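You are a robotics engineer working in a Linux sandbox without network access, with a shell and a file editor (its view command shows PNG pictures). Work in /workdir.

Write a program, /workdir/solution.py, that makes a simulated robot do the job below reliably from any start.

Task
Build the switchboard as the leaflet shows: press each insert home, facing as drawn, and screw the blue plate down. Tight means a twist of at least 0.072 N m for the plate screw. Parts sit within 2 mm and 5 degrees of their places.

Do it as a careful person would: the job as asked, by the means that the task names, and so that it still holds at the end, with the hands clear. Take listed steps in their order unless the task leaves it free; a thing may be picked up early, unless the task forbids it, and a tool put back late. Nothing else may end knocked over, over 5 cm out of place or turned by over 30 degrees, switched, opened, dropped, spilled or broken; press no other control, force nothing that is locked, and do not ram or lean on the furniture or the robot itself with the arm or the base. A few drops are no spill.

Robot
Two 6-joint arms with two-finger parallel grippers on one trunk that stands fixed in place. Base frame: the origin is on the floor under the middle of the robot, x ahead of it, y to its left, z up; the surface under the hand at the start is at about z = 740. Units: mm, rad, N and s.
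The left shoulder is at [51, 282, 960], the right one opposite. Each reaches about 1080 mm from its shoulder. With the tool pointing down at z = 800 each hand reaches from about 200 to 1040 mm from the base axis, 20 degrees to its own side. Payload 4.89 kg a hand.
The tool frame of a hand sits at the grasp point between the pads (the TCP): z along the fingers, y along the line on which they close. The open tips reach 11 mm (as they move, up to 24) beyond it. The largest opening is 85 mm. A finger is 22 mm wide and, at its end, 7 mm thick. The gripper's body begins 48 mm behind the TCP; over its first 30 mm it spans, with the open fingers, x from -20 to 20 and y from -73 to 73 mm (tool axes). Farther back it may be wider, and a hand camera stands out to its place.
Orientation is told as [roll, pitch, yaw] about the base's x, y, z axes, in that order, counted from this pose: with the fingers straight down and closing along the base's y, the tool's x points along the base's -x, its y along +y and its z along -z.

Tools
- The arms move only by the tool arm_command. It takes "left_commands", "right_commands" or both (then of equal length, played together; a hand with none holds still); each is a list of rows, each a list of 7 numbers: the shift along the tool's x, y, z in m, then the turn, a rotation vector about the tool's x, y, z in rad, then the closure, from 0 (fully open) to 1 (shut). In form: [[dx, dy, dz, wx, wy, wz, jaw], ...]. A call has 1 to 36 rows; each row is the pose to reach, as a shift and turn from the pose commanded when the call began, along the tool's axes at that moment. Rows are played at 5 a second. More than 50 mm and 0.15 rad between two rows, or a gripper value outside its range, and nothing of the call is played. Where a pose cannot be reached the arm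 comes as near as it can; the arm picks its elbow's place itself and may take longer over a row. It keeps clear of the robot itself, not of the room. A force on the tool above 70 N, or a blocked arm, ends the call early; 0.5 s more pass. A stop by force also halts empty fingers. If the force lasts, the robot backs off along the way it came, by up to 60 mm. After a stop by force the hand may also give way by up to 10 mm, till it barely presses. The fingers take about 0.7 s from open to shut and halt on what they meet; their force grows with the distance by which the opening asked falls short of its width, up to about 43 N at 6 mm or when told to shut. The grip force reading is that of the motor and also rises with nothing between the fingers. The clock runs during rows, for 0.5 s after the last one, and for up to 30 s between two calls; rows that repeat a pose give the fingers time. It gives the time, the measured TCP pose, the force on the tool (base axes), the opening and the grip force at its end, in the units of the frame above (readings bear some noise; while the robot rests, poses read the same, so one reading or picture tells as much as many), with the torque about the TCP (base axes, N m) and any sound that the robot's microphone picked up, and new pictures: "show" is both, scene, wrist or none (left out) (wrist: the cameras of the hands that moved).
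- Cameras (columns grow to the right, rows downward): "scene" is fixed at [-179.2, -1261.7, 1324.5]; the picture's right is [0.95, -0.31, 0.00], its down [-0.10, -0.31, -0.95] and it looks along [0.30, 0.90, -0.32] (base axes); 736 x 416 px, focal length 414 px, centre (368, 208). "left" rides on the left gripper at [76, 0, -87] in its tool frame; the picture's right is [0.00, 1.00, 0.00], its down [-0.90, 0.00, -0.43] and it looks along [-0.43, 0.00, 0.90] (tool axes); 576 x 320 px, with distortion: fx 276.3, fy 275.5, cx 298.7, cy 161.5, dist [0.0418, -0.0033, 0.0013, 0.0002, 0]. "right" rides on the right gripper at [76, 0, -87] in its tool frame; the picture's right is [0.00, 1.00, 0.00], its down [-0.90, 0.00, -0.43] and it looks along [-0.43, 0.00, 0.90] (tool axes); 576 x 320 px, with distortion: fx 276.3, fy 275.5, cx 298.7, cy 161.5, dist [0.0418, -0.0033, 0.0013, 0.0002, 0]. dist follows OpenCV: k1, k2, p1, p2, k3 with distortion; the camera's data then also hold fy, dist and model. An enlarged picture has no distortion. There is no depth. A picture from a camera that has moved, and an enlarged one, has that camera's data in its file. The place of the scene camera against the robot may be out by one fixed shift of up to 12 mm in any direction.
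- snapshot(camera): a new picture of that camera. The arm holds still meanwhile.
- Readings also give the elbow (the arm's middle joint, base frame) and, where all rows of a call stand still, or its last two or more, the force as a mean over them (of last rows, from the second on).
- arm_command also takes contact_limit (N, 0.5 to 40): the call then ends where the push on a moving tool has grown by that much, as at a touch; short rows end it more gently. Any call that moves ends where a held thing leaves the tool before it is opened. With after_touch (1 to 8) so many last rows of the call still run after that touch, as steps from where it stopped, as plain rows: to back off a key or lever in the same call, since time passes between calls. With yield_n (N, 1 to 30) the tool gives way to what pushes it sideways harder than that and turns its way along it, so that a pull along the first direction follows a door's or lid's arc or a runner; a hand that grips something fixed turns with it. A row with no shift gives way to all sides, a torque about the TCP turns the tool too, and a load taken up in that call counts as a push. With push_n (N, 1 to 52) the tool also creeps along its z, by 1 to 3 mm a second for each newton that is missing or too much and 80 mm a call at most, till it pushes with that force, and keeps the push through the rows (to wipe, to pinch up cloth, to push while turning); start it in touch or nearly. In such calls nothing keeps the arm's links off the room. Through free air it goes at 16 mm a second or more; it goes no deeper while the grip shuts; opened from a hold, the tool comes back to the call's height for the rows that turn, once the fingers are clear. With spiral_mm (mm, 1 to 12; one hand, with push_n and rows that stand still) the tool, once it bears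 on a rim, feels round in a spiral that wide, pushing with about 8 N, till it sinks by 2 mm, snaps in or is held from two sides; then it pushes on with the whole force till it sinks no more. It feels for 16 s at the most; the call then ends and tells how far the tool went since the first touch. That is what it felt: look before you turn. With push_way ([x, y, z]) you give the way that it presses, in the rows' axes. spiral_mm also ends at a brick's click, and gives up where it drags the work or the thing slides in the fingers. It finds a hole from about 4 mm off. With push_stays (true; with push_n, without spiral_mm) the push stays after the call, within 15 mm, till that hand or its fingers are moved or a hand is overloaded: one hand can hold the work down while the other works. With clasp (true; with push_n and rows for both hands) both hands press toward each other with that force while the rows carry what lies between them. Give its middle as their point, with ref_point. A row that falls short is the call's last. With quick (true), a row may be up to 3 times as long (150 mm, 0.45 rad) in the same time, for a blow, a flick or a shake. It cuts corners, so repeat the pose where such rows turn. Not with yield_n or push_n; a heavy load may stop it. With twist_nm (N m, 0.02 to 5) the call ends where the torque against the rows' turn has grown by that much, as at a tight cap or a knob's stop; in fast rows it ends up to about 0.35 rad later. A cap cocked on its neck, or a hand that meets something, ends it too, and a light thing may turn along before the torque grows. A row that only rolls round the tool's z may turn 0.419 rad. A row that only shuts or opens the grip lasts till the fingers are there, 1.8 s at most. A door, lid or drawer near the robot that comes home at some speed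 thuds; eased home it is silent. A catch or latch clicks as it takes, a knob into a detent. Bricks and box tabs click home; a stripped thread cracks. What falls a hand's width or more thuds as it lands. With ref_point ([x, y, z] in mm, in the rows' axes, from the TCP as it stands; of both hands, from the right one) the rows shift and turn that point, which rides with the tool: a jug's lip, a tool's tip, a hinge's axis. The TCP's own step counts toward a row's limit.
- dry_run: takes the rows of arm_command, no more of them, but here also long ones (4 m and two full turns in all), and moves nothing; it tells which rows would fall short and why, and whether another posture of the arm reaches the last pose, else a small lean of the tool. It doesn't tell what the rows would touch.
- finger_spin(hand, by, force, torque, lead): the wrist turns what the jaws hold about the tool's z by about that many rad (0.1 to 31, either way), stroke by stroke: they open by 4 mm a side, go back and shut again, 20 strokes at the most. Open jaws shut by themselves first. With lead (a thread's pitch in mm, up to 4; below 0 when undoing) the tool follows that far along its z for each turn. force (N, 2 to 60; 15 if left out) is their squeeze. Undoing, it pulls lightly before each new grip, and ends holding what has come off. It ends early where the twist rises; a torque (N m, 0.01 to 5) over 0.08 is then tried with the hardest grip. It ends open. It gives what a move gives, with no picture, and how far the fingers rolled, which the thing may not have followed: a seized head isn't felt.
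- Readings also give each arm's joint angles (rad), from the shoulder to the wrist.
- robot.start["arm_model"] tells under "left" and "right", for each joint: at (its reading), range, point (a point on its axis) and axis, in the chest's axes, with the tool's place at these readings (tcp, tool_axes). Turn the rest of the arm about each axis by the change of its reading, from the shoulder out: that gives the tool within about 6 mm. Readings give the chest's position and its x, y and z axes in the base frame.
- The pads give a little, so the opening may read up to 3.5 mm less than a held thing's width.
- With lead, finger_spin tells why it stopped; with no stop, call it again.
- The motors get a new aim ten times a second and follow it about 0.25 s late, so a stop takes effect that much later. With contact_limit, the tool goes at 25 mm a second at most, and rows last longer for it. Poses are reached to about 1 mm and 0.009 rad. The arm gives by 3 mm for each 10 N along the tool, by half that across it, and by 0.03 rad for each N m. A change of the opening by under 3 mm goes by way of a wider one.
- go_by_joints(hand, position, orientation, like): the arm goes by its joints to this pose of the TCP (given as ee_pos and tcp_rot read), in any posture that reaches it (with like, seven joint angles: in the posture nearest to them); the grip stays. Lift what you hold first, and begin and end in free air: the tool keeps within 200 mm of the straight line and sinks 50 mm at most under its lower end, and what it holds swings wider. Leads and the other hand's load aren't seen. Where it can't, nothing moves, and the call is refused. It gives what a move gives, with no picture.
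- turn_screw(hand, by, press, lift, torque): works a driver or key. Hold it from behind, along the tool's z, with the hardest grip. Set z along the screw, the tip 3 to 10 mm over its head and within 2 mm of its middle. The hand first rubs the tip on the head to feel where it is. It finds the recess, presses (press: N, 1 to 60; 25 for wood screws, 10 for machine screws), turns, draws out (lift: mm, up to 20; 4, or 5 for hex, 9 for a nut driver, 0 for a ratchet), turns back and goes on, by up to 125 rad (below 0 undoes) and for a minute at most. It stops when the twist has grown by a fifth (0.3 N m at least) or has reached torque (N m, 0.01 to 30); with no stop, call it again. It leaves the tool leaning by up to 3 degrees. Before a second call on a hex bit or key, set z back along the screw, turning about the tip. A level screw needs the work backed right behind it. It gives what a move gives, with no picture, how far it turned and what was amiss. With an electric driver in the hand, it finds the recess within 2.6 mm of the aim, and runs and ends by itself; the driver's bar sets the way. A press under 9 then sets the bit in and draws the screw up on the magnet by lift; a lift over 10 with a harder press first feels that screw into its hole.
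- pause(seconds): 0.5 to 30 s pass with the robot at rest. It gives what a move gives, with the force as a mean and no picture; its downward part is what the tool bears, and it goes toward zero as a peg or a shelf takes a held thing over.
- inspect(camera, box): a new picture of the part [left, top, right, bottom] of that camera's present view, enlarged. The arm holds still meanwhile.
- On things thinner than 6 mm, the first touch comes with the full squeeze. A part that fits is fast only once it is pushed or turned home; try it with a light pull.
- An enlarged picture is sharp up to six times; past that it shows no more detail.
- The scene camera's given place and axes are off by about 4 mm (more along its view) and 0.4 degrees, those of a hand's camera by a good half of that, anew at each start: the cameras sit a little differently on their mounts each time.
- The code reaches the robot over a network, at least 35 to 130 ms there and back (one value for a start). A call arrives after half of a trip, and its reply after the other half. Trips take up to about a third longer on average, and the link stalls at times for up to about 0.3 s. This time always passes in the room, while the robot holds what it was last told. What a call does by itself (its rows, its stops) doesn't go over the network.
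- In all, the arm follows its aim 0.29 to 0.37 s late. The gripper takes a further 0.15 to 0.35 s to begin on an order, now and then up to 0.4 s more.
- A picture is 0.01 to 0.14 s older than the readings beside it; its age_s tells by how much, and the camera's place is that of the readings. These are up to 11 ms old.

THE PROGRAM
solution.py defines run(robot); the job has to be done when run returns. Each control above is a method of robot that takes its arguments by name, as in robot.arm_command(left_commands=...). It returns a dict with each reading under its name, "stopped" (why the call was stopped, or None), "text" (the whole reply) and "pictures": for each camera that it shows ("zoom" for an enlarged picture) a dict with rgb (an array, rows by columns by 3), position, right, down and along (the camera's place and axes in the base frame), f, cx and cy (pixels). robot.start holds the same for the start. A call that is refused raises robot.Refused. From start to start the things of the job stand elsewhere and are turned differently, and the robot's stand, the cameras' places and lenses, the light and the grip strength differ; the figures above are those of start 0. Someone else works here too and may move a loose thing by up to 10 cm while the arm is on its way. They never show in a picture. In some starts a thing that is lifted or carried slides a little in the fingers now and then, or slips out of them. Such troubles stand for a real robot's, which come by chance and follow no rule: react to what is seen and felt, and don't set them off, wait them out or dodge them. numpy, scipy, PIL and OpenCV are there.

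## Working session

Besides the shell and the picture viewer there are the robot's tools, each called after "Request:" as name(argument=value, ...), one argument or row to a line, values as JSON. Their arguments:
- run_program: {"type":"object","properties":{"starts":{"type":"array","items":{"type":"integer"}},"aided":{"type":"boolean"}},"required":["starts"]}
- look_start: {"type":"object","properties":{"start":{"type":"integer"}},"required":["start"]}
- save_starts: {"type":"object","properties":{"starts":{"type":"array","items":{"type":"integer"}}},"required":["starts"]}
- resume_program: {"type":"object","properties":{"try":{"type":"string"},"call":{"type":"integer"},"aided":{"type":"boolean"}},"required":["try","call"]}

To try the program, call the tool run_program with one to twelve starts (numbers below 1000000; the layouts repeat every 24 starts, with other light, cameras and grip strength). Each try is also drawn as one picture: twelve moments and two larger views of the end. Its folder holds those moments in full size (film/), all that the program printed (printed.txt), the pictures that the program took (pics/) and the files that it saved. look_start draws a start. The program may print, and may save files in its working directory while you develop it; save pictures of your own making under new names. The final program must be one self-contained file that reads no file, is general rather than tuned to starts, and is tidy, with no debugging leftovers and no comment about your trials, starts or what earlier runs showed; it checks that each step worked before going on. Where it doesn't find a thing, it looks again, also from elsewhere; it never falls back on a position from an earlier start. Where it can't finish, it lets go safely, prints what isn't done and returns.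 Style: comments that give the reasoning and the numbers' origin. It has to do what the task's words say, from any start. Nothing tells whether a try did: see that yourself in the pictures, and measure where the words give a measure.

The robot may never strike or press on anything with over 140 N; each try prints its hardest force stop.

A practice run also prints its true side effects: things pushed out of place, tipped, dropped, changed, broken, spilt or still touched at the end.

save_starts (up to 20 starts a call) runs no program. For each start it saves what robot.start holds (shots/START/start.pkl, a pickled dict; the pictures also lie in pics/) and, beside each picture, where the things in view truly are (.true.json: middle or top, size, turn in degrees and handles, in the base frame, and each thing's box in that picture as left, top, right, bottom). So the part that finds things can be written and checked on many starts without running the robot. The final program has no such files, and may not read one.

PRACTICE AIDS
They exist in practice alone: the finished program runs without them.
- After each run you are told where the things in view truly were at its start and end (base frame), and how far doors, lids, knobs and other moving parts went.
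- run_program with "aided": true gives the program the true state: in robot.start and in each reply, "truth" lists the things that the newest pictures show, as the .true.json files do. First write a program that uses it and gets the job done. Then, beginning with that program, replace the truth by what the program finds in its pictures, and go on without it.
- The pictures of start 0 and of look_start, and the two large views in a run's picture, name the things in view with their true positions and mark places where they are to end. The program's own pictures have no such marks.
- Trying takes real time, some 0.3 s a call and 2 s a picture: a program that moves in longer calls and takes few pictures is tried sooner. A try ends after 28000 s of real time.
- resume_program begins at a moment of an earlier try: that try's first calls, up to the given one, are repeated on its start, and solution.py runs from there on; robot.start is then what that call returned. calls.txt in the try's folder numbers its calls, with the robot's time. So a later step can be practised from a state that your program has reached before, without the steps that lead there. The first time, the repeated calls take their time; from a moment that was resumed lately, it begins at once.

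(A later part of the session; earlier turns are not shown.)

```bash
cd /workdir && cat src/50_job.py
```

```text
# ------------------------------------------------------------------------------------ the job

SEATED = RIM + SHEET - SHANK                    # the height of a screw's tip when it is down
STARTED = 4.8                                   # it stands this much higher as its thread takes
RECESS = 3.2                                    # the screwdriver's tip sinks so far into a head
DOWN_LEVEL = HEAD - RECESS                      # its height over the plate in a head that is down
SWEEP = 0.88                                    # to each side: a quarter turn, and the tip's play
PRESS = 6.0                                     # keeps the tip in the recess
TWIST = 0.14                                    # N m: the 0.072 asked, and room for the noise
OVERHEAD = 130.0                                # the screwdriver is turned up and down this high


class Job(Planner):
    """The steps of the leaflet."""

    TRIES = 12                                  # for each part; a relay uses one up, too

    def __init__(self, robot):
        super().__init__(robot)
        self.tight = 0                          # the count of screws that are
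        self.home = None                        # where the screwdriver was first taken
        self.stand = None                       # the base's pose before the first stroke

    # ---- taking and leaving

    def pick(self, plan):
        """Takes a thing.  It may have been moved, so it is looked at all the way down."""
        arm, thing, grasp = plan.arm, plan.thing, plan.grasp
        shape, others, thing.pose = thing.shape, self.scene(thing), plan.pose
        arm.asked = opening = grasp.width + PLAY + 40 * abs(plan.skew)

        def goal(back=0.0):
            return askew(shape, thing.pose, plan.skew) @ grasp.tool @ shift(z=-back)

        self.travel(arm, goal(75))
        pose, grade = recognise([arm.look(corners(shape, thing.pose), 15)], shape, thing.pose,
                                others, 8)
        if grade > self.LIKELY:
            thing.pose = pose
        elif self.measure(thing) < self.LIKELY:
            thing.known = False
            raise Trouble("it is not where it was seen")
        if plan.seat is None:                   # how it faces does not matter yet
            thing.pose = min(twins(shape, thing.pose), key=lambda twin: gap(twin, plan.pose)[1])
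        distance, angle = gap(thing.pose, plan.pose)
        if distance > 10 or angle > 0.3:
            raise Trouble("it lies otherwise than it seemed from afar")
        arm.asked = opening
        self.travel(arm, goal(45))

        thing.known = False                     # from here on, a failure leaves its place in doubt
        if shape is DRIVER and self.home is None:
            self.home = guises(shape, thing.pose)[0]
        arm.creep(goal(1))
        arm.servo(goal(), 0.6, 0.02)
        if not self.follow(arm, thing, others):
            raise Trouble("it is not between the fingers")
        arm.servo(goal(), 1.0, 0.04)
        arm.grip(0)
        if not grasp.width - 4.5 < arm.opening < grasp.width + 3:
            closed = arm.opening
            arm.grip(max(closed, grasp.width) + PLAY)
            raise Trouble(f"the fingers closed to {closed:.0f} mm, not {grasp.width:.0f}")
        # Closing has lined it up with the pads; the picture tells the rest.
        off = inverse(goal()) @ arm.pose
        thing.pose = arm.pose @ shift(-off[0, 3], 0, -off[2, 3]) @ inverse(grasp.tool)
        self.follow(arm, thing, others, (0.5, 0.5, 0.05, 0, 0, 0.02 * (shape is not SCREW)))
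        arm.load, arm.width = thing, grasp.width
        arm.hold(thing.pose)
        if not self.comes_up(arm):
            arm.release(PLAY)
            raise Trouble("it does not come up")

    def follow(self, arm, thing, others, freedom=None):
        """Fits a thing at the fingers anew.  Tells whether it shows, or else should be hidden."""
        view = arm.look(corners(thing.shape, thing.pose))
        if Edges(view, thing.shape, thing.pose, others).trust.sum() < 8:
            return True
        pose, grade = fit([view], thing.shape, thing.pose,
                          freedom or leeway(thing.shape, thing.pose), others=others)
        if grade > self.FAINT:
            thing.pose = pose
        return grade > self.FAINT

    def comes_up(self, arm):
        """A light pull: 4 N is more than any loose part weighs, and less than the board."""
        arm.play(arm.path(arm.pose, shift(z=12) @ arm.pose, 4.0), contact_limit=4.0)
        return not arm.stopped

    def check_hold(self, arm):
        """A carried thing may have slid down between the pads, or swung about their axis."""
        shape, pose = arm.load.shape, arm.load.pose
        view = arm.look(corners(shape, pose), 10)
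        across = np.cross(arm.pose[:3, 1], UP)
        axes = np.array([across, np.cross(UP, across), UP]).T

        def fitted(*freedom):
            return max((fit([view], shape, shift(z=-drop) @ pose, freedom, (3, 1.5, 0.6),
                            self.scene(), axes) for drop in (0, 4)), key=lambda result: result[1])

        if shape is PLATE:
            seen, grade = fitted(1, 1, 3, 0.02, 0.05, 0.02)
        else:
            # One view tells a small thing's tilt only to 0.1 rad and its slide to 1.5 mm, so a
            # tilt has to fit clearly better, and a lesser slide is not believed.
            seen, grade = fitted(0.05, 0.05, 3, 0, 0, 0)
            swung, better = fitted(0.05, 0.3, 3, 0, 0.1, 0)
            if better > grade + 0.15 and gap(swung, pose)[1] > 0.1:
                seen, grade = swung, better
            elif gap(seen, pose)[0] < 1.5:
                return
        if grade > self.LIKELY and seen[2, 3] < pose[2, 3] + 3:        # nothing slides upward
            arm.hold(seen)
            if gap(seen, pose)[1] > 0.2:
                raise Trouble("it has swung in the fingers")

    def bear(self, arm, force, **options):
        """Goes down till the push is borne and the hand sinks no more."""
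        for _ in range(5):
            height = arm.pose[2, 3]
            arm.push(force, 10, **options)
            if height - arm.pose[2, 3] < (1.0 if arm.force[2] > force / 2 else 0.4):
                return
        raise Trouble("nothing bears it")

    def set_down(self, arm, pose):
        thing = arm.load
        if thing.shape is DRIVER:               # it is turned down over its place, not the board
            arm.rise(max(TABLE + OVERHEAD - corners(DRIVER, thing.pose)[:, 2].min(), 0))
            above = shift(z=OVERHEAD) @ pose @ inverse(arm.held)
            self.travel(arm, shift(*(above - arm.pose)[:2, 3]) @ arm.pose)
            self.travel(arm, above)
        self.travel(arm, shift(z=55) @ pose @ inverse(arm.held))
        (self.check_driver if thing.shape is DRIVER else self.check_hold)(arm)
        low = shift(z=12) @ pose @ inverse(arm.held)
        arm.creep(low)
        arm.servo(low, 2, 0.05)
        self.bear(arm, 3)
        arm.release(PLAY)
        arm.move(arm.pose @ shift(z=-30), stride=6.0)
        thing.pose, thing.known = shift(*(thing.pose - pose)[:2, 3]) @ pose, True

    def recover(self):
        """Leaves what is held on a free place, or at its home, and gets the hand clear."""
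        arm = self.busy
        for _ in range(3):
            try:
                if arm.load:
                    grasp = Grasp(inverse(arm.held), arm.width, 0.0)
                    cost, spot = self.resting_place(arm, arm.load.shape, grasp,
                                                    self.spots_for(arm.load, arm),
                                                    self.hazards(arm.load))
                    if arm.load.shape is DRIVER:
                        home = self.homing(arm, grasp)
                        spot = home.seat if home.cost < cost + self.RELAY else spot
                    if spot is None:
                        break
                    self.set_down(arm, spot)
                arm.rise(40)
                return
            except Trouble as trouble:
                print(f"While getting clear: {trouble}")
        if arm.load:                            # no free place could be had: where it is, then
            arm.push(3, 36)
            arm.release(PLAY)
        arm.rise(40)

    # ---- putting in place

    def over(self, arm, seat, height):
        """The tool's pose that has the load that high over its seat."""
        return shift(z=height) @ self.base @ seat @ inverse(arm.held)

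    def height_over(self, arm, seat):
        return arm.pose[2, 3] - self.over(arm, seat, 0)[2, 3]

    def sight_board(self, arm):
        """Takes the board's pose from where the hand is.  Gives the view, or None if the board
        was not close to where it had been."""
        view = arm.look()
        if self.track_board([view]):
            return view
        if not self.track_board([view], 25):
            self.find_board(arm)
        return None

    def bring(self, arm, seat, height):
        """Carries the load over its seat, and looks at both from there.  Gives the view."""
        for _ in range(3):
            self.travel(arm, self.over(arm, seat, height))
            self.check_hold(arm)
            view = self.sight_board(arm)
            if view:
                return view
        raise Trouble("the board does not show under the hand")

    def snaps(self, arm, seat):
        """Presses the load home.  Its catch takes about 10 N and is heard; failing that, a light
        pull tells.  Giving way sideways lets the bay's walls centre it; where it stands on top
        of them, 10 mm up, it feels round for the bay."""
        for attempt, force in enumerate((12, 12, 20)):
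            if attempt and self.height_over(arm, seat) > 6:
                arm.push(12, 6, spiral_mm=3)
            else:
                arm.push(force, 12, yield_n=2)
            if "snap" in arm.text:
                return True
        arm.ease()
        return not self.comes_up(arm)

    def press_in(self, arm, seat):
        for _ in range(3):
            # From 50 mm it clears all that is in the base; from 14 mm its foot is 3 mm over the
            # bay's walls.
            first = self.bring(arm, seat, 50)
            arm.move(self.over(arm, seat, 45))
            arm.creep(self.over(arm, seat, 18))
            self.track_board([first, arm.look()], 2)
            arm.move(self.over(arm, seat, 14), stride=3.0)
            arm.servo(self.over(arm, seat, 14), 0.5, 0.008)
            if self.snaps(arm, seat):
                arm.release(6)
                return
            arm.rise(30)
        raise Trouble("it does not snap in")

    def lay_plate(self, arm, seat):
        """Its windows have 0.9 mm of play round the inserts, which stand up to 22 mm over it."""
        for _ in range(4):
            first = self.bring(arm, seat, 45)
            arm.move(self.over(arm, seat, 35))
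            arm.creep(self.over(arm, seat, 25))
            self.track_board([first, arm.look()], 2)
            arm.servo(self.over(arm, seat, 24), 0.4, 0.004, 8)
            arm.play(arm.path(arm.pose, self.over(arm, seat, 13), 4.0), contact_limit=3.0)
            if not arm.stopped:
                arm.servo(self.over(arm, seat, 13), 0.4, 0.004, 8)
            self.bear(arm, 6, yield_n=1)
            if self.height_over(arm, seat) > 6:
                arm.push(6, 6, spiral_mm=3)
            if self.height_over(arm, seat) < 3:
                arm.release(3.5)                # the inserts leave the fingers no more room
                return
            arm.rise(30)
        raise Trouble("it does not go down over the inserts")

    def start_screw(self, arm, seat):
        """Its tip goes 11.7 mm into the hole before the thread takes."""
        for _ in range(3):
            self.bring(arm, seat, SHANK + 30)
            arm.move(self.over(arm, seat, SHANK + 24))
            arm.creep(self.over(arm, seat, SHANK + 3))
            arm.servo(self.over(arm, seat, SHANK + 2), 0.3, 0.05, 10)
            self.bear(arm, 3, yield_n=1)
            for _ in range(2):                  # on the plate's rim, then on the base's
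                if self.height_over(arm, seat) > STARTED + 4:
                    arm.push(4, 6, spiral_mm=3)
            if abs(self.height_over(arm, seat) - STARTED) <= 4:
                arm.release(4)
                return
            arm.rise(30)
        raise Trouble("it does not find its hole")

    def use(self, shape, endings, work):
        """Takes a thing of that shape and does the work with it; after a failure, anew."""
        self.mishaps = []
        for _ in range(self.TRIES):
            for thing in self.loose:
                if thing.shape is shape and not thing.known:
                    self.seek(thing)
            try:
                plan = self.plan(shape, endings())
                self.pick(plan)
                if plan.seat is not None:
                    work(plan.arm, plan.seat)
                    return plan
                self.set_down(plan.arm, plan.spot)
            except Trouble as trouble:
                print(f"The {shape.name}: {trouble}; trying again.")
                self.mishaps.append(self.busy.pose)
                self.recover()
        raise Trouble(f"the work with the {shape.name} failed again and again")

    def install(self, shape, seats):
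        """Gets a thing of that shape into one of the seats.  Gives the seat."""
        plan = self.use(shape, lambda: self.endings(shape, seats),
                        {PLATE: self.lay_plate, SCREW: self.start_screw}.get(shape, self.press_in))
        self.loose.remove(plan.thing)
        self.fitted.append((shape, shift(z=STARTED * (shape is SCREW)) @ plan.seat))
        plan.arm.rise(30)
        return plan.seat

    # ---- the screwdriver

    def upright(self, arm, spot, height, swing=0.0):
        """The screwdriver's pose with its tip that high over a spot of the plate.  The hand is on
        the arm's side of it, swung round it by that angle."""
        point = carry(self.base, [*spot, RIM + SHEET + height])
        return shift(*point) @ turn(z=arm.bearing(point) + math.pi + swing)

    def poised(self, arm, *where):
        return self.upright(arm, *where) @ inverse(arm.held)

    def tip_height(self, arm):
        return arm.load.pose[2, 3] - self.base[2, 3] - RIM - SHEET

    def check_driver(self, arm):
        """It may have slid down between the pads, or swung about their axis."""
        pose, view = arm.load.pose, arm.look(corners(DRIVER, arm.load.pose))
        starts = [nudged(pose, np.array([0, 0, -drop, 0, swing, 0]), pose[:3, :3],
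                         middle(DRIVER, pose)) for drop in (0, 5) for swing in (0, -0.07, 0.07)]
        seen, grade = max((fit([view], DRIVER, start, (1, 0.3, 3, 0.02, 0.05, 0), (3, 1.5, 0.6),
                               self.scene(), pose[:3, :3], strictly) for start in starts),
                          key=lambda result: result[1])
        if grade > self.FAINT:
            arm.hold(seen)
        return grade > self.FAINT

    def sight_tip(self, arm):
        """Fits the tip, and the corner of the board under it, in one enlarged picture.  Tells
        whether the tip was within 3 mm of its place; a slide would look just like a swing."""
        pose = arm.load.pose
        view = arm.look(pose[None, :3, 3], 28)
        seen, grade = fit([view], DRIVER, pose, (0.1, 0.1, 0.01, 0.02, 0.05, 0), (2.5, 1.2, 0.5),
                          self.scene(), pose[:3, :3], lambda marks, outline: marks)
        if grade < self.LIKELY:
            return False
        arm.hold(seen)
        view.blinds.append((DRIVER, seen))
        base, grade = fit([view], self.board_shape(), self.base, (1, 1, 0.01, 0, 0, 0.002))
        if grade > self.LIKELY:
            self.base = base
        return gap(seen, pose)[0] < 3

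    def lower_tip(self, arm, by):
        """A picture tells only the line on which the tip lies.  Takes it to be that much lower on
        this line: the screwdriver has slid along its axis and swung about its middle."""
        pose = arm.load.pose
        line, axis = (pose - arm.pose @ arm.mount @ arm.fix)[:3, 3], pose[:3, 2]
        way = -by * line / line[2]
        change = np.append(way @ axis * axis, np.cross(way, axis) / (DRIVER.size[2] / 2))
        arm.hold(nudged(pose, change, np.eye(3), middle(DRIVER, pose)))

    def find_tip(self, arm, hole):
        """Touches the plate beside a screw, which tells how far the tip stands out."""
        spot = hole[0] - math.copysign(15, hole[0]), hole[1]
        for _ in range(3):
            self.travel(arm, self.poised(arm, spot, 45))
            if not self.check_driver(arm):
                raise Trouble("it does not show in the fingers as it was taken")
            if self.sight_board(arm):
                break
        arm.move(self.poised(arm, spot, 40))
        arm.creep(self.poised(arm, spot, 12))
        arm.play(arm.path(arm.pose, self.poised(arm, spot, -8), 1.5), contact_limit=2.0)
        if not arm.stopped:
            raise Trouble("its tip does not meet the plate")
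        self.lower_tip(arm, self.tip_height(arm))
        self.sight_tip(arm)
        # 7 mm on, the pads climb the handle's cone; 0.15 rad on, the tip leaves the picture.
        slide, swing = gap(arm.held, inverse(final_grasps(DRIVER)[0].tool))
        if swing > 0.15 or slide > math.hypot(7, COLLAR * swing):
            raise Trouble("it has shifted too far in the fingers")

    def wind_back(self, arm, hole, height):
        """Lifts the tip to that height, and only then swings to where a stroke starts.  Under the
        push the hand has given 0.45 mm for each newton."""
        height += 0.45 * max(arm.force[2], 0)
        lift, pose = height - self.tip_height(arm), arm.load.pose
        start = wrap(yaw_of(pose) - arm.bearing(pose[:3, 3]) - math.pi)
        swings = np.linspace(start, SWEEP, math.ceil(abs(SWEEP - start) / arm.SWING) + 1)
        arm.play([shift(z=share * lift) @ arm.pose for share in (0.5, 1, 1, 1)]
                 + [self.poised(arm, hole, height, swing) for swing in (*swings, SWEEP)])

    def stroke(self, arm, hole):
        """Turns a screw on by a quarter turn, swinging the hand round the screwdriver.  Tells
        whether the screw bore the twist."""
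        arm.servo(self.poised(arm, hole, self.tip_height(arm), SWEEP), 0.6, 0.05, 3)
        arm.push(PRESS, 6)
        if self.tip_height(arm) < -1:
            return False
        # Each push swings the screwdriver in the pads a little, so the hand draws it back.  That
        # may drag the board along, so the hand also leans toward where the board first stood.
        pose = arm.load.pose
        back = np.clip(0.5 + 40 * (norm(lean_of(inverse(arm.held))) - SLANT), -1.5, 2.0)
        homeward = np.clip(0.08 * (self.stand - self.base)[:2, 3], -1.2, 1.2)
        tip = shift(*pose[:3, 3]) @ turn(z=yaw_of(pose))
        arm.press(PRESS, [shift(*homeward * share) @ tip @ turn(z=-2 * SWEEP * share)
                          @ shift(x=back * share) @ inverse(tip) @ arm.pose
                          for share in np.arange(1, 14) / 13], twist_nm=TWIST)
        return "torque" in arm.stopped

    def tighten(self, arm, index):
        """Runs a screw down, till it has borne the twist in two strokes running.

        The height of the tip tells that it is in the recess.  Where it is far off what the
        strokes so far should give, the tip is found anew.
        """
        hole, since, stops = self.fitted[index][1][:2, 3], 0, 0
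        for _ in range(60):                     # it takes 25 strokes
            if not since:
                self.find_tip(arm, hole)
                level = STARTED + DOWN_LEVEL
            if arm.opening < arm.width - 2:     # its axis has passed the edge of the pads
                raise Trouble("it is working out of the fingers")
            self.wind_back(arm, hole, level + RECESS + 3.5)
            if not self.sight_tip(arm):
                since = 0
                continue
            stopped = self.stroke(arm, hole)
            height = self.tip_height(arm)
            level = max(level - PITCH / 4, DOWN_LEVEL) if since else height
            if abs(height - level) > 1.2 or not 0.3 < level < STARTED + DOWN_LEVEL + 1:
                since = stops = 0
                continue
            self.lower_tip(arm, (height - level) / 2)
            self.fitted[index] = SCREW, shift(*hole, SEATED + max(level - DOWN_LEVEL, 0))
            stops = (stops + 1) * stopped
            since = (since + 1) % 10 or stopped
            if stops > 1:
                arm.move(shift(z=15) @ arm.pose, stride=4.0)
                if level > DOWN_LEVEL + 2:
                    raise Trouble(f"a screw binds {level - DOWN_LEVEL:.1f} mm over the plate")
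                return
        raise Trouble("a screw does not come tight")

    def drivers(self):
        """The arms that can swing the screwdriver round the next screw, as endings."""
        grasp, hazards = final_grasps(DRIVER)[0], self.hazards()
        plans = [Plan(max(self.strain(arm, self.upright(arm, HOLES[self.tight], height, swing)
                                      @ grasp.tool, grasp, hazards)
                          for height in (0, 15) for swing in (-SWEEP, 0, SWEEP)),
                      arm, grasp, np.eye(4)) for arm in self.arms]
        return sorted((plan for plan in plans if plan.cost < math.inf), key=lambda plan: plan.cost)

    def drive(self, arm, _):
        """The strokes work the screwdriver along the pads, so each screw gets a fresh grip."""
        arm.rise(OVERHEAD)
        self.tighten(arm, self.tight - len(HOLES))
        self.tight += 1
        self.recover()

    def homing(self, arm, grasp):
        """The cheapest way to lay the screwdriver where it was first taken, as an ending.  At
        the edge of reach it may lie 20 mm and 0.4 rad off."""
        hazards, plans = self.hazards(), []
        for way in np.zeros(2), *(20 * heading(k * math.pi / 4) for k in range(8)):
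            for angle in np.arange(-4, 5) / 10:
                pose = shift(*way) @ askew(DRIVER, self.home, angle)
                off_bare = 1 - self.bench.under(self.bench.bare, carry(pose, DRIVER.points)).mean()
                cost = (self.strain(arm, pose @ grasp.tool, grasp, hazards) + 0.1 * norm(way)
                        + self.SKEW * abs(angle) + 20 * off_bare)
                plans.append(Plan(cost, arm, grasp, pose))
        return min(plans, key=lambda plan: plan.cost)

    def put_back(self):
        """Fetches the screwdriver home if it had to be left elsewhere."""
        thing = next(thing for thing in self.loose if thing.shape is DRIVER)
        if (not thing.known or norm(middle(DRIVER, thing.pose) - middle(DRIVER, self.home)) > 30
                or thing.pose[:3, 2] @ self.home[:3, 2] < math.cos(0.45)):
            self.use(DRIVER, lambda: sorted(
                (self.homing(arm, grasp) for arm in self.arms for grasp in other_grasps(DRIVER)),
                key=lambda plan: plan.cost), self.set_down)

    # ---- the whole

    def faults(self):
        """Looks at the board from three sides.  Gives the parts that do not show in their seats."""
        centre = carry(self.base, [0, 0, RIM])
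        views = self.views_of(self.nearest(centre), centre,
                              [(angle, 0.35, 250) for angle in (-1.5, 0, 1.5)],
                              corners(BASE, self.base))
        self.track_board(views)
        parts, faults = self.board(), []
        for index, (shape, pose) in enumerate(parts[1:]):
            seen, grade = fit(views, shape, pose, (1, 1, 3, 0, 0, 0.03), (4, 2, 1),
                              parts[:index + 1] + parts[index + 2:])
            if shape is not SCREW and (grade < self.FAINT or gap(seen, pose)[0] > 2.5):
                faults.append(index)
        return faults

    def build(self):
        self.survey()
        for shape, seat in INSERTS:
            self.install(shape, [seat])
        for index in self.faults():
            print(f"The {self.fitted[index][0].name} does not show as home.")
        self.install(PLATE, [shift(z=RIM)])
        # The plate has more play than the screws, so all four are started before any is tightened.
        free = [shift(x, y, SEATED) for x, y in HOLES]
        while free:
            used = self.install(SCREW, free)
            free = [seat for seat in free if gap(seat, used)[0] > 1]
        self.fitted[-len(HOLES):] = [(SCREW, shift(*hole, SEATED + STARTED)) for hole in HOLES]
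        self.stand = self.base
        while self.tight < len(HOLES):
            self.use(DRIVER, self.drivers, self.drive)
        self.put_back()
        for index in self.faults():
            print(f"Not done: the {self.fitted[index][0].name} does not show as home.")


def run(robot):
    job = Job(robot)
    try:
        job.build()
    except Exception as trouble:                # whatever it was, the hands still have to let go
        left = ", ".join(shape.name for shape in PARTS[len(job.fitted):]) or "nothing"
        print(f"Stopped: {trouble}.  Not put in: {left}.  Screws tight: {job.tight} of 4.")
    try:
        job.recover()
        for arm in job.arms:
            job.park(arm)
    except Trouble as trouble:
        print(f"The hands are not parked: {trouble}.")
```

```bash
cd /workdir && cat src/45_plan.py src/37_bench.py
```

```text
# ------------------------------------------------------------------------------------- grasps

Grasp = collections.namedtuple("Grasp", "tool width toll")     # tool: in the thing's own frame
Plan = collections.namedtuple("Plan", "cost arm grasp seat thing pose skew spot",
                              defaults=[None] * 7)

PAD = 11.0                                      # half a finger's width
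SLANT = 0.72                                    # between the fingers and the screwdriver
COLLAR = 112.0                                  # from its tip to where they hold it
PLAY = 8.0                                      # the fingers come in this much wider than a thing
# Width between the pads and height of the finger tips on a thing that is put in place.  The
# tips then stay 2.5 mm over the base's rim, the fuse base and the plate; on a screw they reach
# 2.5 mm under its head, from where it cannot be squeezed out.
GRIPS = collections.defaultdict(lambda: (WIDE, RIM - FLOOR + 2.5), {
    BRIDGE: (31.8, CAP - FUSE_FLOOR + 3.5), PLATE: (RIB, SHEET + 2.5), SCREW: (9.0, SHANK - 2.5)})


def grasp_at(frame, lean, side, width, depth=0.0, aside=0.0, toll=0.0):
    """A grasp that closes along the frame's y and leans about it; its tips pass it by depth."""
    return Grasp(frame @ turn(y=lean) @ shift(x=aside) @ turn(z=side) @ DOWN
                 @ shift(z=depth - tip_depth(width)), width, toll)


@functools.lru_cache(None)
def final_grasps(shape):
    """Grasps that fit in the board.  Leaning gives 4 mm more reach for each degree."""
    if shape is DRIVER:
        # From behind it cannot be taken off the bench, nor would an upright hand reach the far
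        # holes.  Held aslant at its collar, it has its tip in the camera's view; the pads'
        # corners stay 3 mm over the bench.
        return [grasp_at(shift(z=COLLAR), SLANT, math.pi, 26.0, 3.0)]
    width, low = GRIPS[shape]
    grasps = []
    most = 5 if shape is SCREW else 3           # the far holes lie 30 mm beyond the far bays
    for lean, side in itertools.product(np.arange(-most, most + 1) / 10, (0, math.pi)):
        # A screw's flat head is taken near the lower corner of a leaning pad.
        aside = np.clip(-40 * lean, -8, 8) if shape is SCREW else 0.0
        frame = shift(x=aside, z=low + PAD * abs(math.sin(lean)))
        grasps.append(grasp_at(frame, lean, side, width))
    return grasps


@functools.lru_cache(None)
def other_grasps(shape):
    """Grasps from any side, to fetch a thing nearer or to stand it up."""
    if shape is PLATE:
        return []
    if shape is DRIVER:
        # From above, best at its centre of gravity.  Against a wall there is room for a finger
        # only beside the collar or the shaft, with the hand rolled away.
        return [grasp_at(shift(z=place) @ turn(z=roll), lean, side, width, 7.0 - 7 * abs(roll),
                         toll=0.01 * (150 - place))
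                for place, width in ((150, 33.0), (115, 26.0), (88, 5.8), (60, 5.8))
                for lean, roll in ((1.2, 0), (1.5, 0), (1.8, 0), (1.5, -0.35), (1.5, 0.35))
                for side in (0, math.pi)]
    if shape is SCREW:
        # To be stood up, or laid down from its head, it is taken by the pads' corner that is at
        # the bench while it lies.  In a tight place it is taken from above, across or by its ends.
        head, level = shift(z=SHANK + 1.75), math.pi / 2 - SAG
        ends = shift(z=SCREW.size[2] / 2) @ turn(z=math.pi / 2) @ turn(x=level)
        holds = ([(head, 0.45, 9.0, 9.5), (head, 0.6, 9.0, 9.5), (shift(z=3), 2.37, 4.8, -8)]
                 + [(*hold, aside) for hold in ((head, level, 9.0), (ends, 0, SCREW.size[2]))
                    for aside in (-6, 0, 6)])
        return [grasp_at(frame, lean, side, width, 2.5, aside, toll=0.03 * width)
                for frame, lean, width, aside in holds for side in (0, math.pi)]
    grasps = []
    for across, lean in itertools.product((np.eye(4), turn(z=math.pi / 2), turn(x=math.pi / 2)),
                                          np.arange(36) * math.pi / 18):
        # A knob or a rocker counts only where a pad would bear on it.
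        size = shape.size if across[2, 1] > 0.5 else np.minimum(shape.size, [99, 99, CAP])
        length, width, height = size @ abs(across[:3, :3])
        skin = 0.5 / max(abs(math.sin(lean)) / length, abs(math.cos(lean)) / height)
        frame = shift(z=size[2] / 2) @ across
        grasps += [grasp_at(frame, lean, side, width, depth, toll=0.03 * (5 - depth))
                   for side in (0, math.pi) for depth in (5, 0, 8 - skin)]
    return grasps


def guises(shape, pose):
    """The poses that cannot be told from this one."""
    if shape is DRIVER:                         # its grasps come from its x, so that is to be up
        return [pose @ turn(z=math.atan2(pose[2, 1], pose[2, 0]))]
    count = 24 if shape is SCREW else shape.facings
    return [pose @ turn(z=2 * math.pi * k / count) for k in range(count)]


def facings(shape, seat, grasp):
    """The ways in which a thing that is held so may sit in its seat."""
    if shape is not SCREW:
        return guises(shape, seat)
    # The nearest insert's corner is 13.7 and 9.7 mm from a hole.  Upright fingers clear it when
    # they close across that line; leaning ones when they point outward.
    outward = math.atan2(math.copysign(9.7, seat[1, 3]), math.copysign(13.7, seat[0, 3]))
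    seats = []
    for pose in guises(shape, shift(*seat[:3, 3]) @ turn(z=outward)):
        tool = pose @ grasp.tool
        lean = lean_of(tool)
        if (lean @ heading(outward) > 0 if norm(lean) > 0.01
                else abs(tool[:2, 1] @ heading(outward)) < 0.3):
            seats.append(pose)
    return seats


class Planner(Workplace):
    """Chooses arm and grasp.  Costs are such that setting a thing down on the way counts 2."""

    RELAY = 2.0
    SKEW = 20.0                                 # for each rad that the fingers come in askew
    UPRIGHTING = 7.0                            # a relay with the hand leaning far, both ways

    def __init__(self, robot):
        super().__init__(robot)
        self.mishaps = []                       # where the hand was when the step at hand failed

    def hazards(self, thing=None):
        """Layers of heights, with the cost of each mm that the hand would sink into them."""
        layers = [(0.1, self.bench.clutter)]    # only guessed
        if thing:
            heights = self.bench.heights(self.scene(thing))
            layers += [(3.0, heights), (0.03, self.bench.grown(heights, 4))]
        return layers

    def strain(self, arm, tool, grasp, hazards):
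        """The cost of having the hand at a pose."""
        lean = norm(lean_of(tool))
        if lean > 1.06 or abs(tool[2, 1]) > 0.6 or not (
                arm.reaches(tool) and arm.reaches(tool @ shift(z=-45), -math.inf)):
            return math.inf
        spare, _, roll, _ = arm.posture(shift(z=50) @ tool)
        points = arm.body(tool, grasp.width + PLAY)
        # One failure there may have been chance; two outweigh 0.4 rad of lean.
        doubt = sum(0.7 * max(0, 1 - angle / 0.4) for distance, angle in
                    (gap(tool, pose) for pose in self.mishaps) if distance < 100)
        return (2 * lean + 3 * abs(tool[2, 1]) + 0.1 * abs(roll) + 0.2 * max(0, 4 - spare) + doubt
                + sum(rate * max(0, self.sunk(points, layer)) for rate, layer in hazards))

    def endings(self, shape, seats):
        """For each arm and final grasp, the cheapest seat."""
        hazards, plans = self.hazards(), []
        for arm, grasp in itertools.product(self.arms, final_grasps(shape)):
            options = [Plan(self.strain(arm, self.base @ pose @ grasp.tool, grasp, hazards),
                            arm, grasp, pose)
                       for seat in seats for pose in facings(shape, seat, grasp)]
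            plans.append(min(options, key=lambda plan: plan.cost))
        plans.sort(key=lambda plan: plan.cost + 0.15 * (plan.arm is not self.busy))
        return plans

    def spots_for(self, thing, finisher):
        """Free places for a thing with their costs: near, roomy and in the finisher's reach."""
        radius = norm(corners(thing.shape, resting(thing.shape)[0]).max(0)[:2])
        spots, room = self.bench.free_spots(self.scene(thing), radius + 10)

        def distance(point):
            return np.linalg.norm((spots - point)[:, :2], axis=1)

        costs = (0.001 * (distance(thing.pose[:3, 3]) + distance(self.base[:3, 3]))
                 + 0.02 * np.maximum(distance(finisher.foot) - 870, 0)
                 + 0.02 * np.maximum(radius + 45 - room, 0))
        return [(costs[k], spots[k]) for k in np.argsort(costs)]

    def resting_place(self, arm, shape, grasp, spots, hazards, ending=None):
        """The cheapest pose in which the hand can leave a thing on the bench, and its cost.

        The screwdriver and a lying screw are next taken aslant, which needs reach and room.
        """
        usual = resting(shape)[0]
        ways = [(self.UPRIGHTING * round(usual[2, 2] - way[2, 2]), way @ turn(z=half))
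                for way in resting(shape) for half in (0, math.pi)[:1 + (abs(way[2, 2]) < 0.5)]]
        spots = [(cost, spot) for cost, spot in spots if norm((spot - arm.foot)[:2]) < 940][:8]
        best = math.inf, None
        onward = {DRIVER: final_grasps(DRIVER), SCREW: other_grasps(SCREW)[:4]}.get(shape)
        for toll, way in ways:
            tool = way @ grasp.tool
            for (cost, spot), yaw in itertools.product(spots, np.arange(12) * math.pi / 6):
                if cost + toll + 2 * norm(lean_of(tool)) < best[0] and tool[2, 2] < -0.5:
                    place = shift(*spot) @ turn(z=yaw)
                    total = cost + toll + self.strain(arm, place @ tool, grasp, hazards)
                    if ending and onward and way[2, 2] < 0.5:
                        total += min(self.strain(ending.arm, place @ way @ then.tool, then, hazards)
                                     for then in onward)
                    best = min(best, (total, place @ way), key=lambda pair: pair[0])
        return best

    def plan(self, shape, endings):
        """The cheapest next move for a thing of that shape: to a seat, or to a better place.

        At the edge of their reach the fingers come in askew, and turn the thing as they close.
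        """
        if not endings or endings[0].cost == math.inf:
            raise Trouble("no arm reaches its place")
        best = Plan(math.inf)
        things = {thing: self.hazards(thing) for thing in self.loose if thing.shape is shape}

        def picks(thing, arm, grasp, skew):
            toll = grasp.toll + 0.3 * (arm is not self.busy) + self.SKEW * skew
            return min((Plan(toll + self.strain(arm, askew(shape, pose, angle) @ grasp.tool, grasp,
                                                things[thing]),
                             arm, grasp, None, thing, pose, angle)
                        for pose in guises(shape, thing.pose) for angle in {skew, -skew}),
                       key=lambda plan: plan.cost)

        skews = 0.0, 0.15, 0.3, 0.45
        for skew, thing, ending in itertools.product(skews, things, endings):
            if self.SKEW * skew + ending.cost < best.cost:
                plan = picks(thing, ending.arm, ending.grasp, skew)
                if plan.cost + ending.cost < best.cost:
                    best = plan._replace(cost=plan.cost + ending.cost, seat=ending.seat)
        rest = self.RELAY + endings[0].cost
        for skew, thing in itertools.product(skews, things):
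            if self.SKEW * skew + rest >= best.cost:
                break
            spots = self.spots_for(thing, endings[0].arm)
            for plan in sorted((picks(thing, arm, grasp, skew) for arm in self.arms
                                for grasp in final_grasps(shape) + other_grasps(shape)),
                               key=lambda plan: plan.cost):
                if plan.cost + rest < best.cost:
                    cost, spot = self.resting_place(plan.arm, shape, plan.grasp, spots,
                                                    things[thing], endings[0])
                    if plan.cost + rest + cost < best.cost:
                        best = plan._replace(cost=plan.cost + rest + cost, spot=spot)
        if not best.arm:
            raise Trouble("no arm can get at it")
        return best


# ---------------------------------------------------------------------------- the bench's map

def disc(radius):
    return cv2.getStructuringElement(cv2.MORPH_ELLIPSE, (2 * round(radius) + 1,) * 2)


class Bench:
    """A map of the bench: where it is bare, and how high what else stands there may be."""

    CELL, LOW, HIGH = 2.0, np.array([100.0, -1000.0]), np.array([1500.0, 1000.0])
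    SMALL, TALL = 28.0, 275.0                   # heights taken for small things, and for a leaflet

    def __init__(self):
        self.grid = grid_of(self.LOW, self.HIGH, self.CELL, TABLE)
        self.bare = np.zeros(self.grid.shape[:2], np.uint8)
        self.open = self.bare == 0              # where there is mostly bare bench near by
        self.aside = self.bare == 0             # where there is no large thing, or only its rim
        self.clutter = np.full(self.bare.shape, TABLE, np.float32)

    def cells(self, points):
        return np.rint((points[..., :2] - self.LOW) / self.CELL).astype(np.int32)

    def under(self, layer, points):
        cells = self.cells(points).clip(0, np.array(layer.shape[::-1]) - 1)
        return layer[cells[..., 1], cells[..., 0]]

    def grown(self, layer, by):
        """The layer spread by that many mm; below 0 it shrinks."""
        return (cv2.dilate if by > 0 else cv2.erode)(layer, disc(abs(by) / self.CELL))

    def heights(self, scene):
        """The height of the known things in each cell."""
        pieces = [carry(pose, list(itertools.product(*box.T)))
                  for shape, pose in scene for box in shape.boxes()]
        layer = np.full(self.bare.shape, TABLE, np.float32)
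        for piece in sorted(pieces, key=lambda piece: piece[:, 2].max()):
            cv2.fillConvexPoly(layer, cv2.convexHull(self.cells(piece)), piece[:, 2].max())
        return layer

    def learn(self, evidence, scene):
        """Takes as bare what most views show so; the known things are kept apart."""
        plain, seen = np.zeros((2, *self.bare.shape))
        for item in evidence:
            odd, free = item.read(cv2.dilate(item.odd, disc(1)), self.grid)
            plain += free & (odd < 0.4)
            seen += free
        known = self.grown((self.heights(scene) > TABLE).astype(np.uint8), 12)
        taken, mixed = (plain <= seen / 2) * (1 - known), (plain < seen) * (1 - known)
        # White paper looks like the bench, but its print shifts from view to view.  So what is
        # odd in any view is joined over gaps of 50 mm; if 110 mm across, it is a large thing.
        joined = self.grown(self.grown(taken | mixed, 25), -25) * (1 - known)
        large = self.grown(self.grown(joined, -55), 80) * joined
        self.bare = 1 - (taken | large)
        self.aside = self.grown(large, -40) == 0
        self.open = self.aside & (cv2.blur(np.float32(taken), (20, 20)) < 0.3)
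        # A mat or the floor is odd in all views.  Other large things at the back are taken for
        # leaflets, which have a blank rim 25 mm wide and lean back at 70 degrees.
        flat = self.grown(self.grown((plain == 0) * (seen > 0) * (1 - known), -40), 70)
        upright = self.grown(self.grown(joined * (1 - flat), -50), 75) * joined * (1 - flat)
        upright = self.grown(self.grown(upright, 60), -35)
        columns = np.nonzero(known)[1]
        upright[:, :round(columns.mean())] = 0
        upright[:, columns.max() + round(150 / self.CELL):] = 1         # there may be a wall
        upright *= np.cumsum(known[:, ::-1], 1)[:, ::-1] == 0           # none before a part
        rise = 2.75 * self.CELL * np.cumsum(np.maximum.accumulate(upright, 1), 1)
        self.clutter = TABLE + np.clip(rise, self.SMALL * (1 - self.bare), self.TALL)

    def may_hold(self, shape):
        """Where to look for a shape.  Print and clutter have many specks that pass for screws;
        a larger thing that was missed at first is itself on the map, as clutter."""
        return self.open if shape is SCREW else self.aside | (shape in (PLATE, DRIVER))

    def free_spots(self, scene, room):
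        """Places with at least that much bare bench all round, 40 mm apart, and their room."""
        free = self.bare * (np.maximum(self.heights(scene), self.clutter) <= TABLE)
        space = cv2.distanceTransform(free, cv2.DIST_L2, 5)[::20, ::20] * self.CELL
        return self.grid[::20, ::20][space > room], space[space > room]
```

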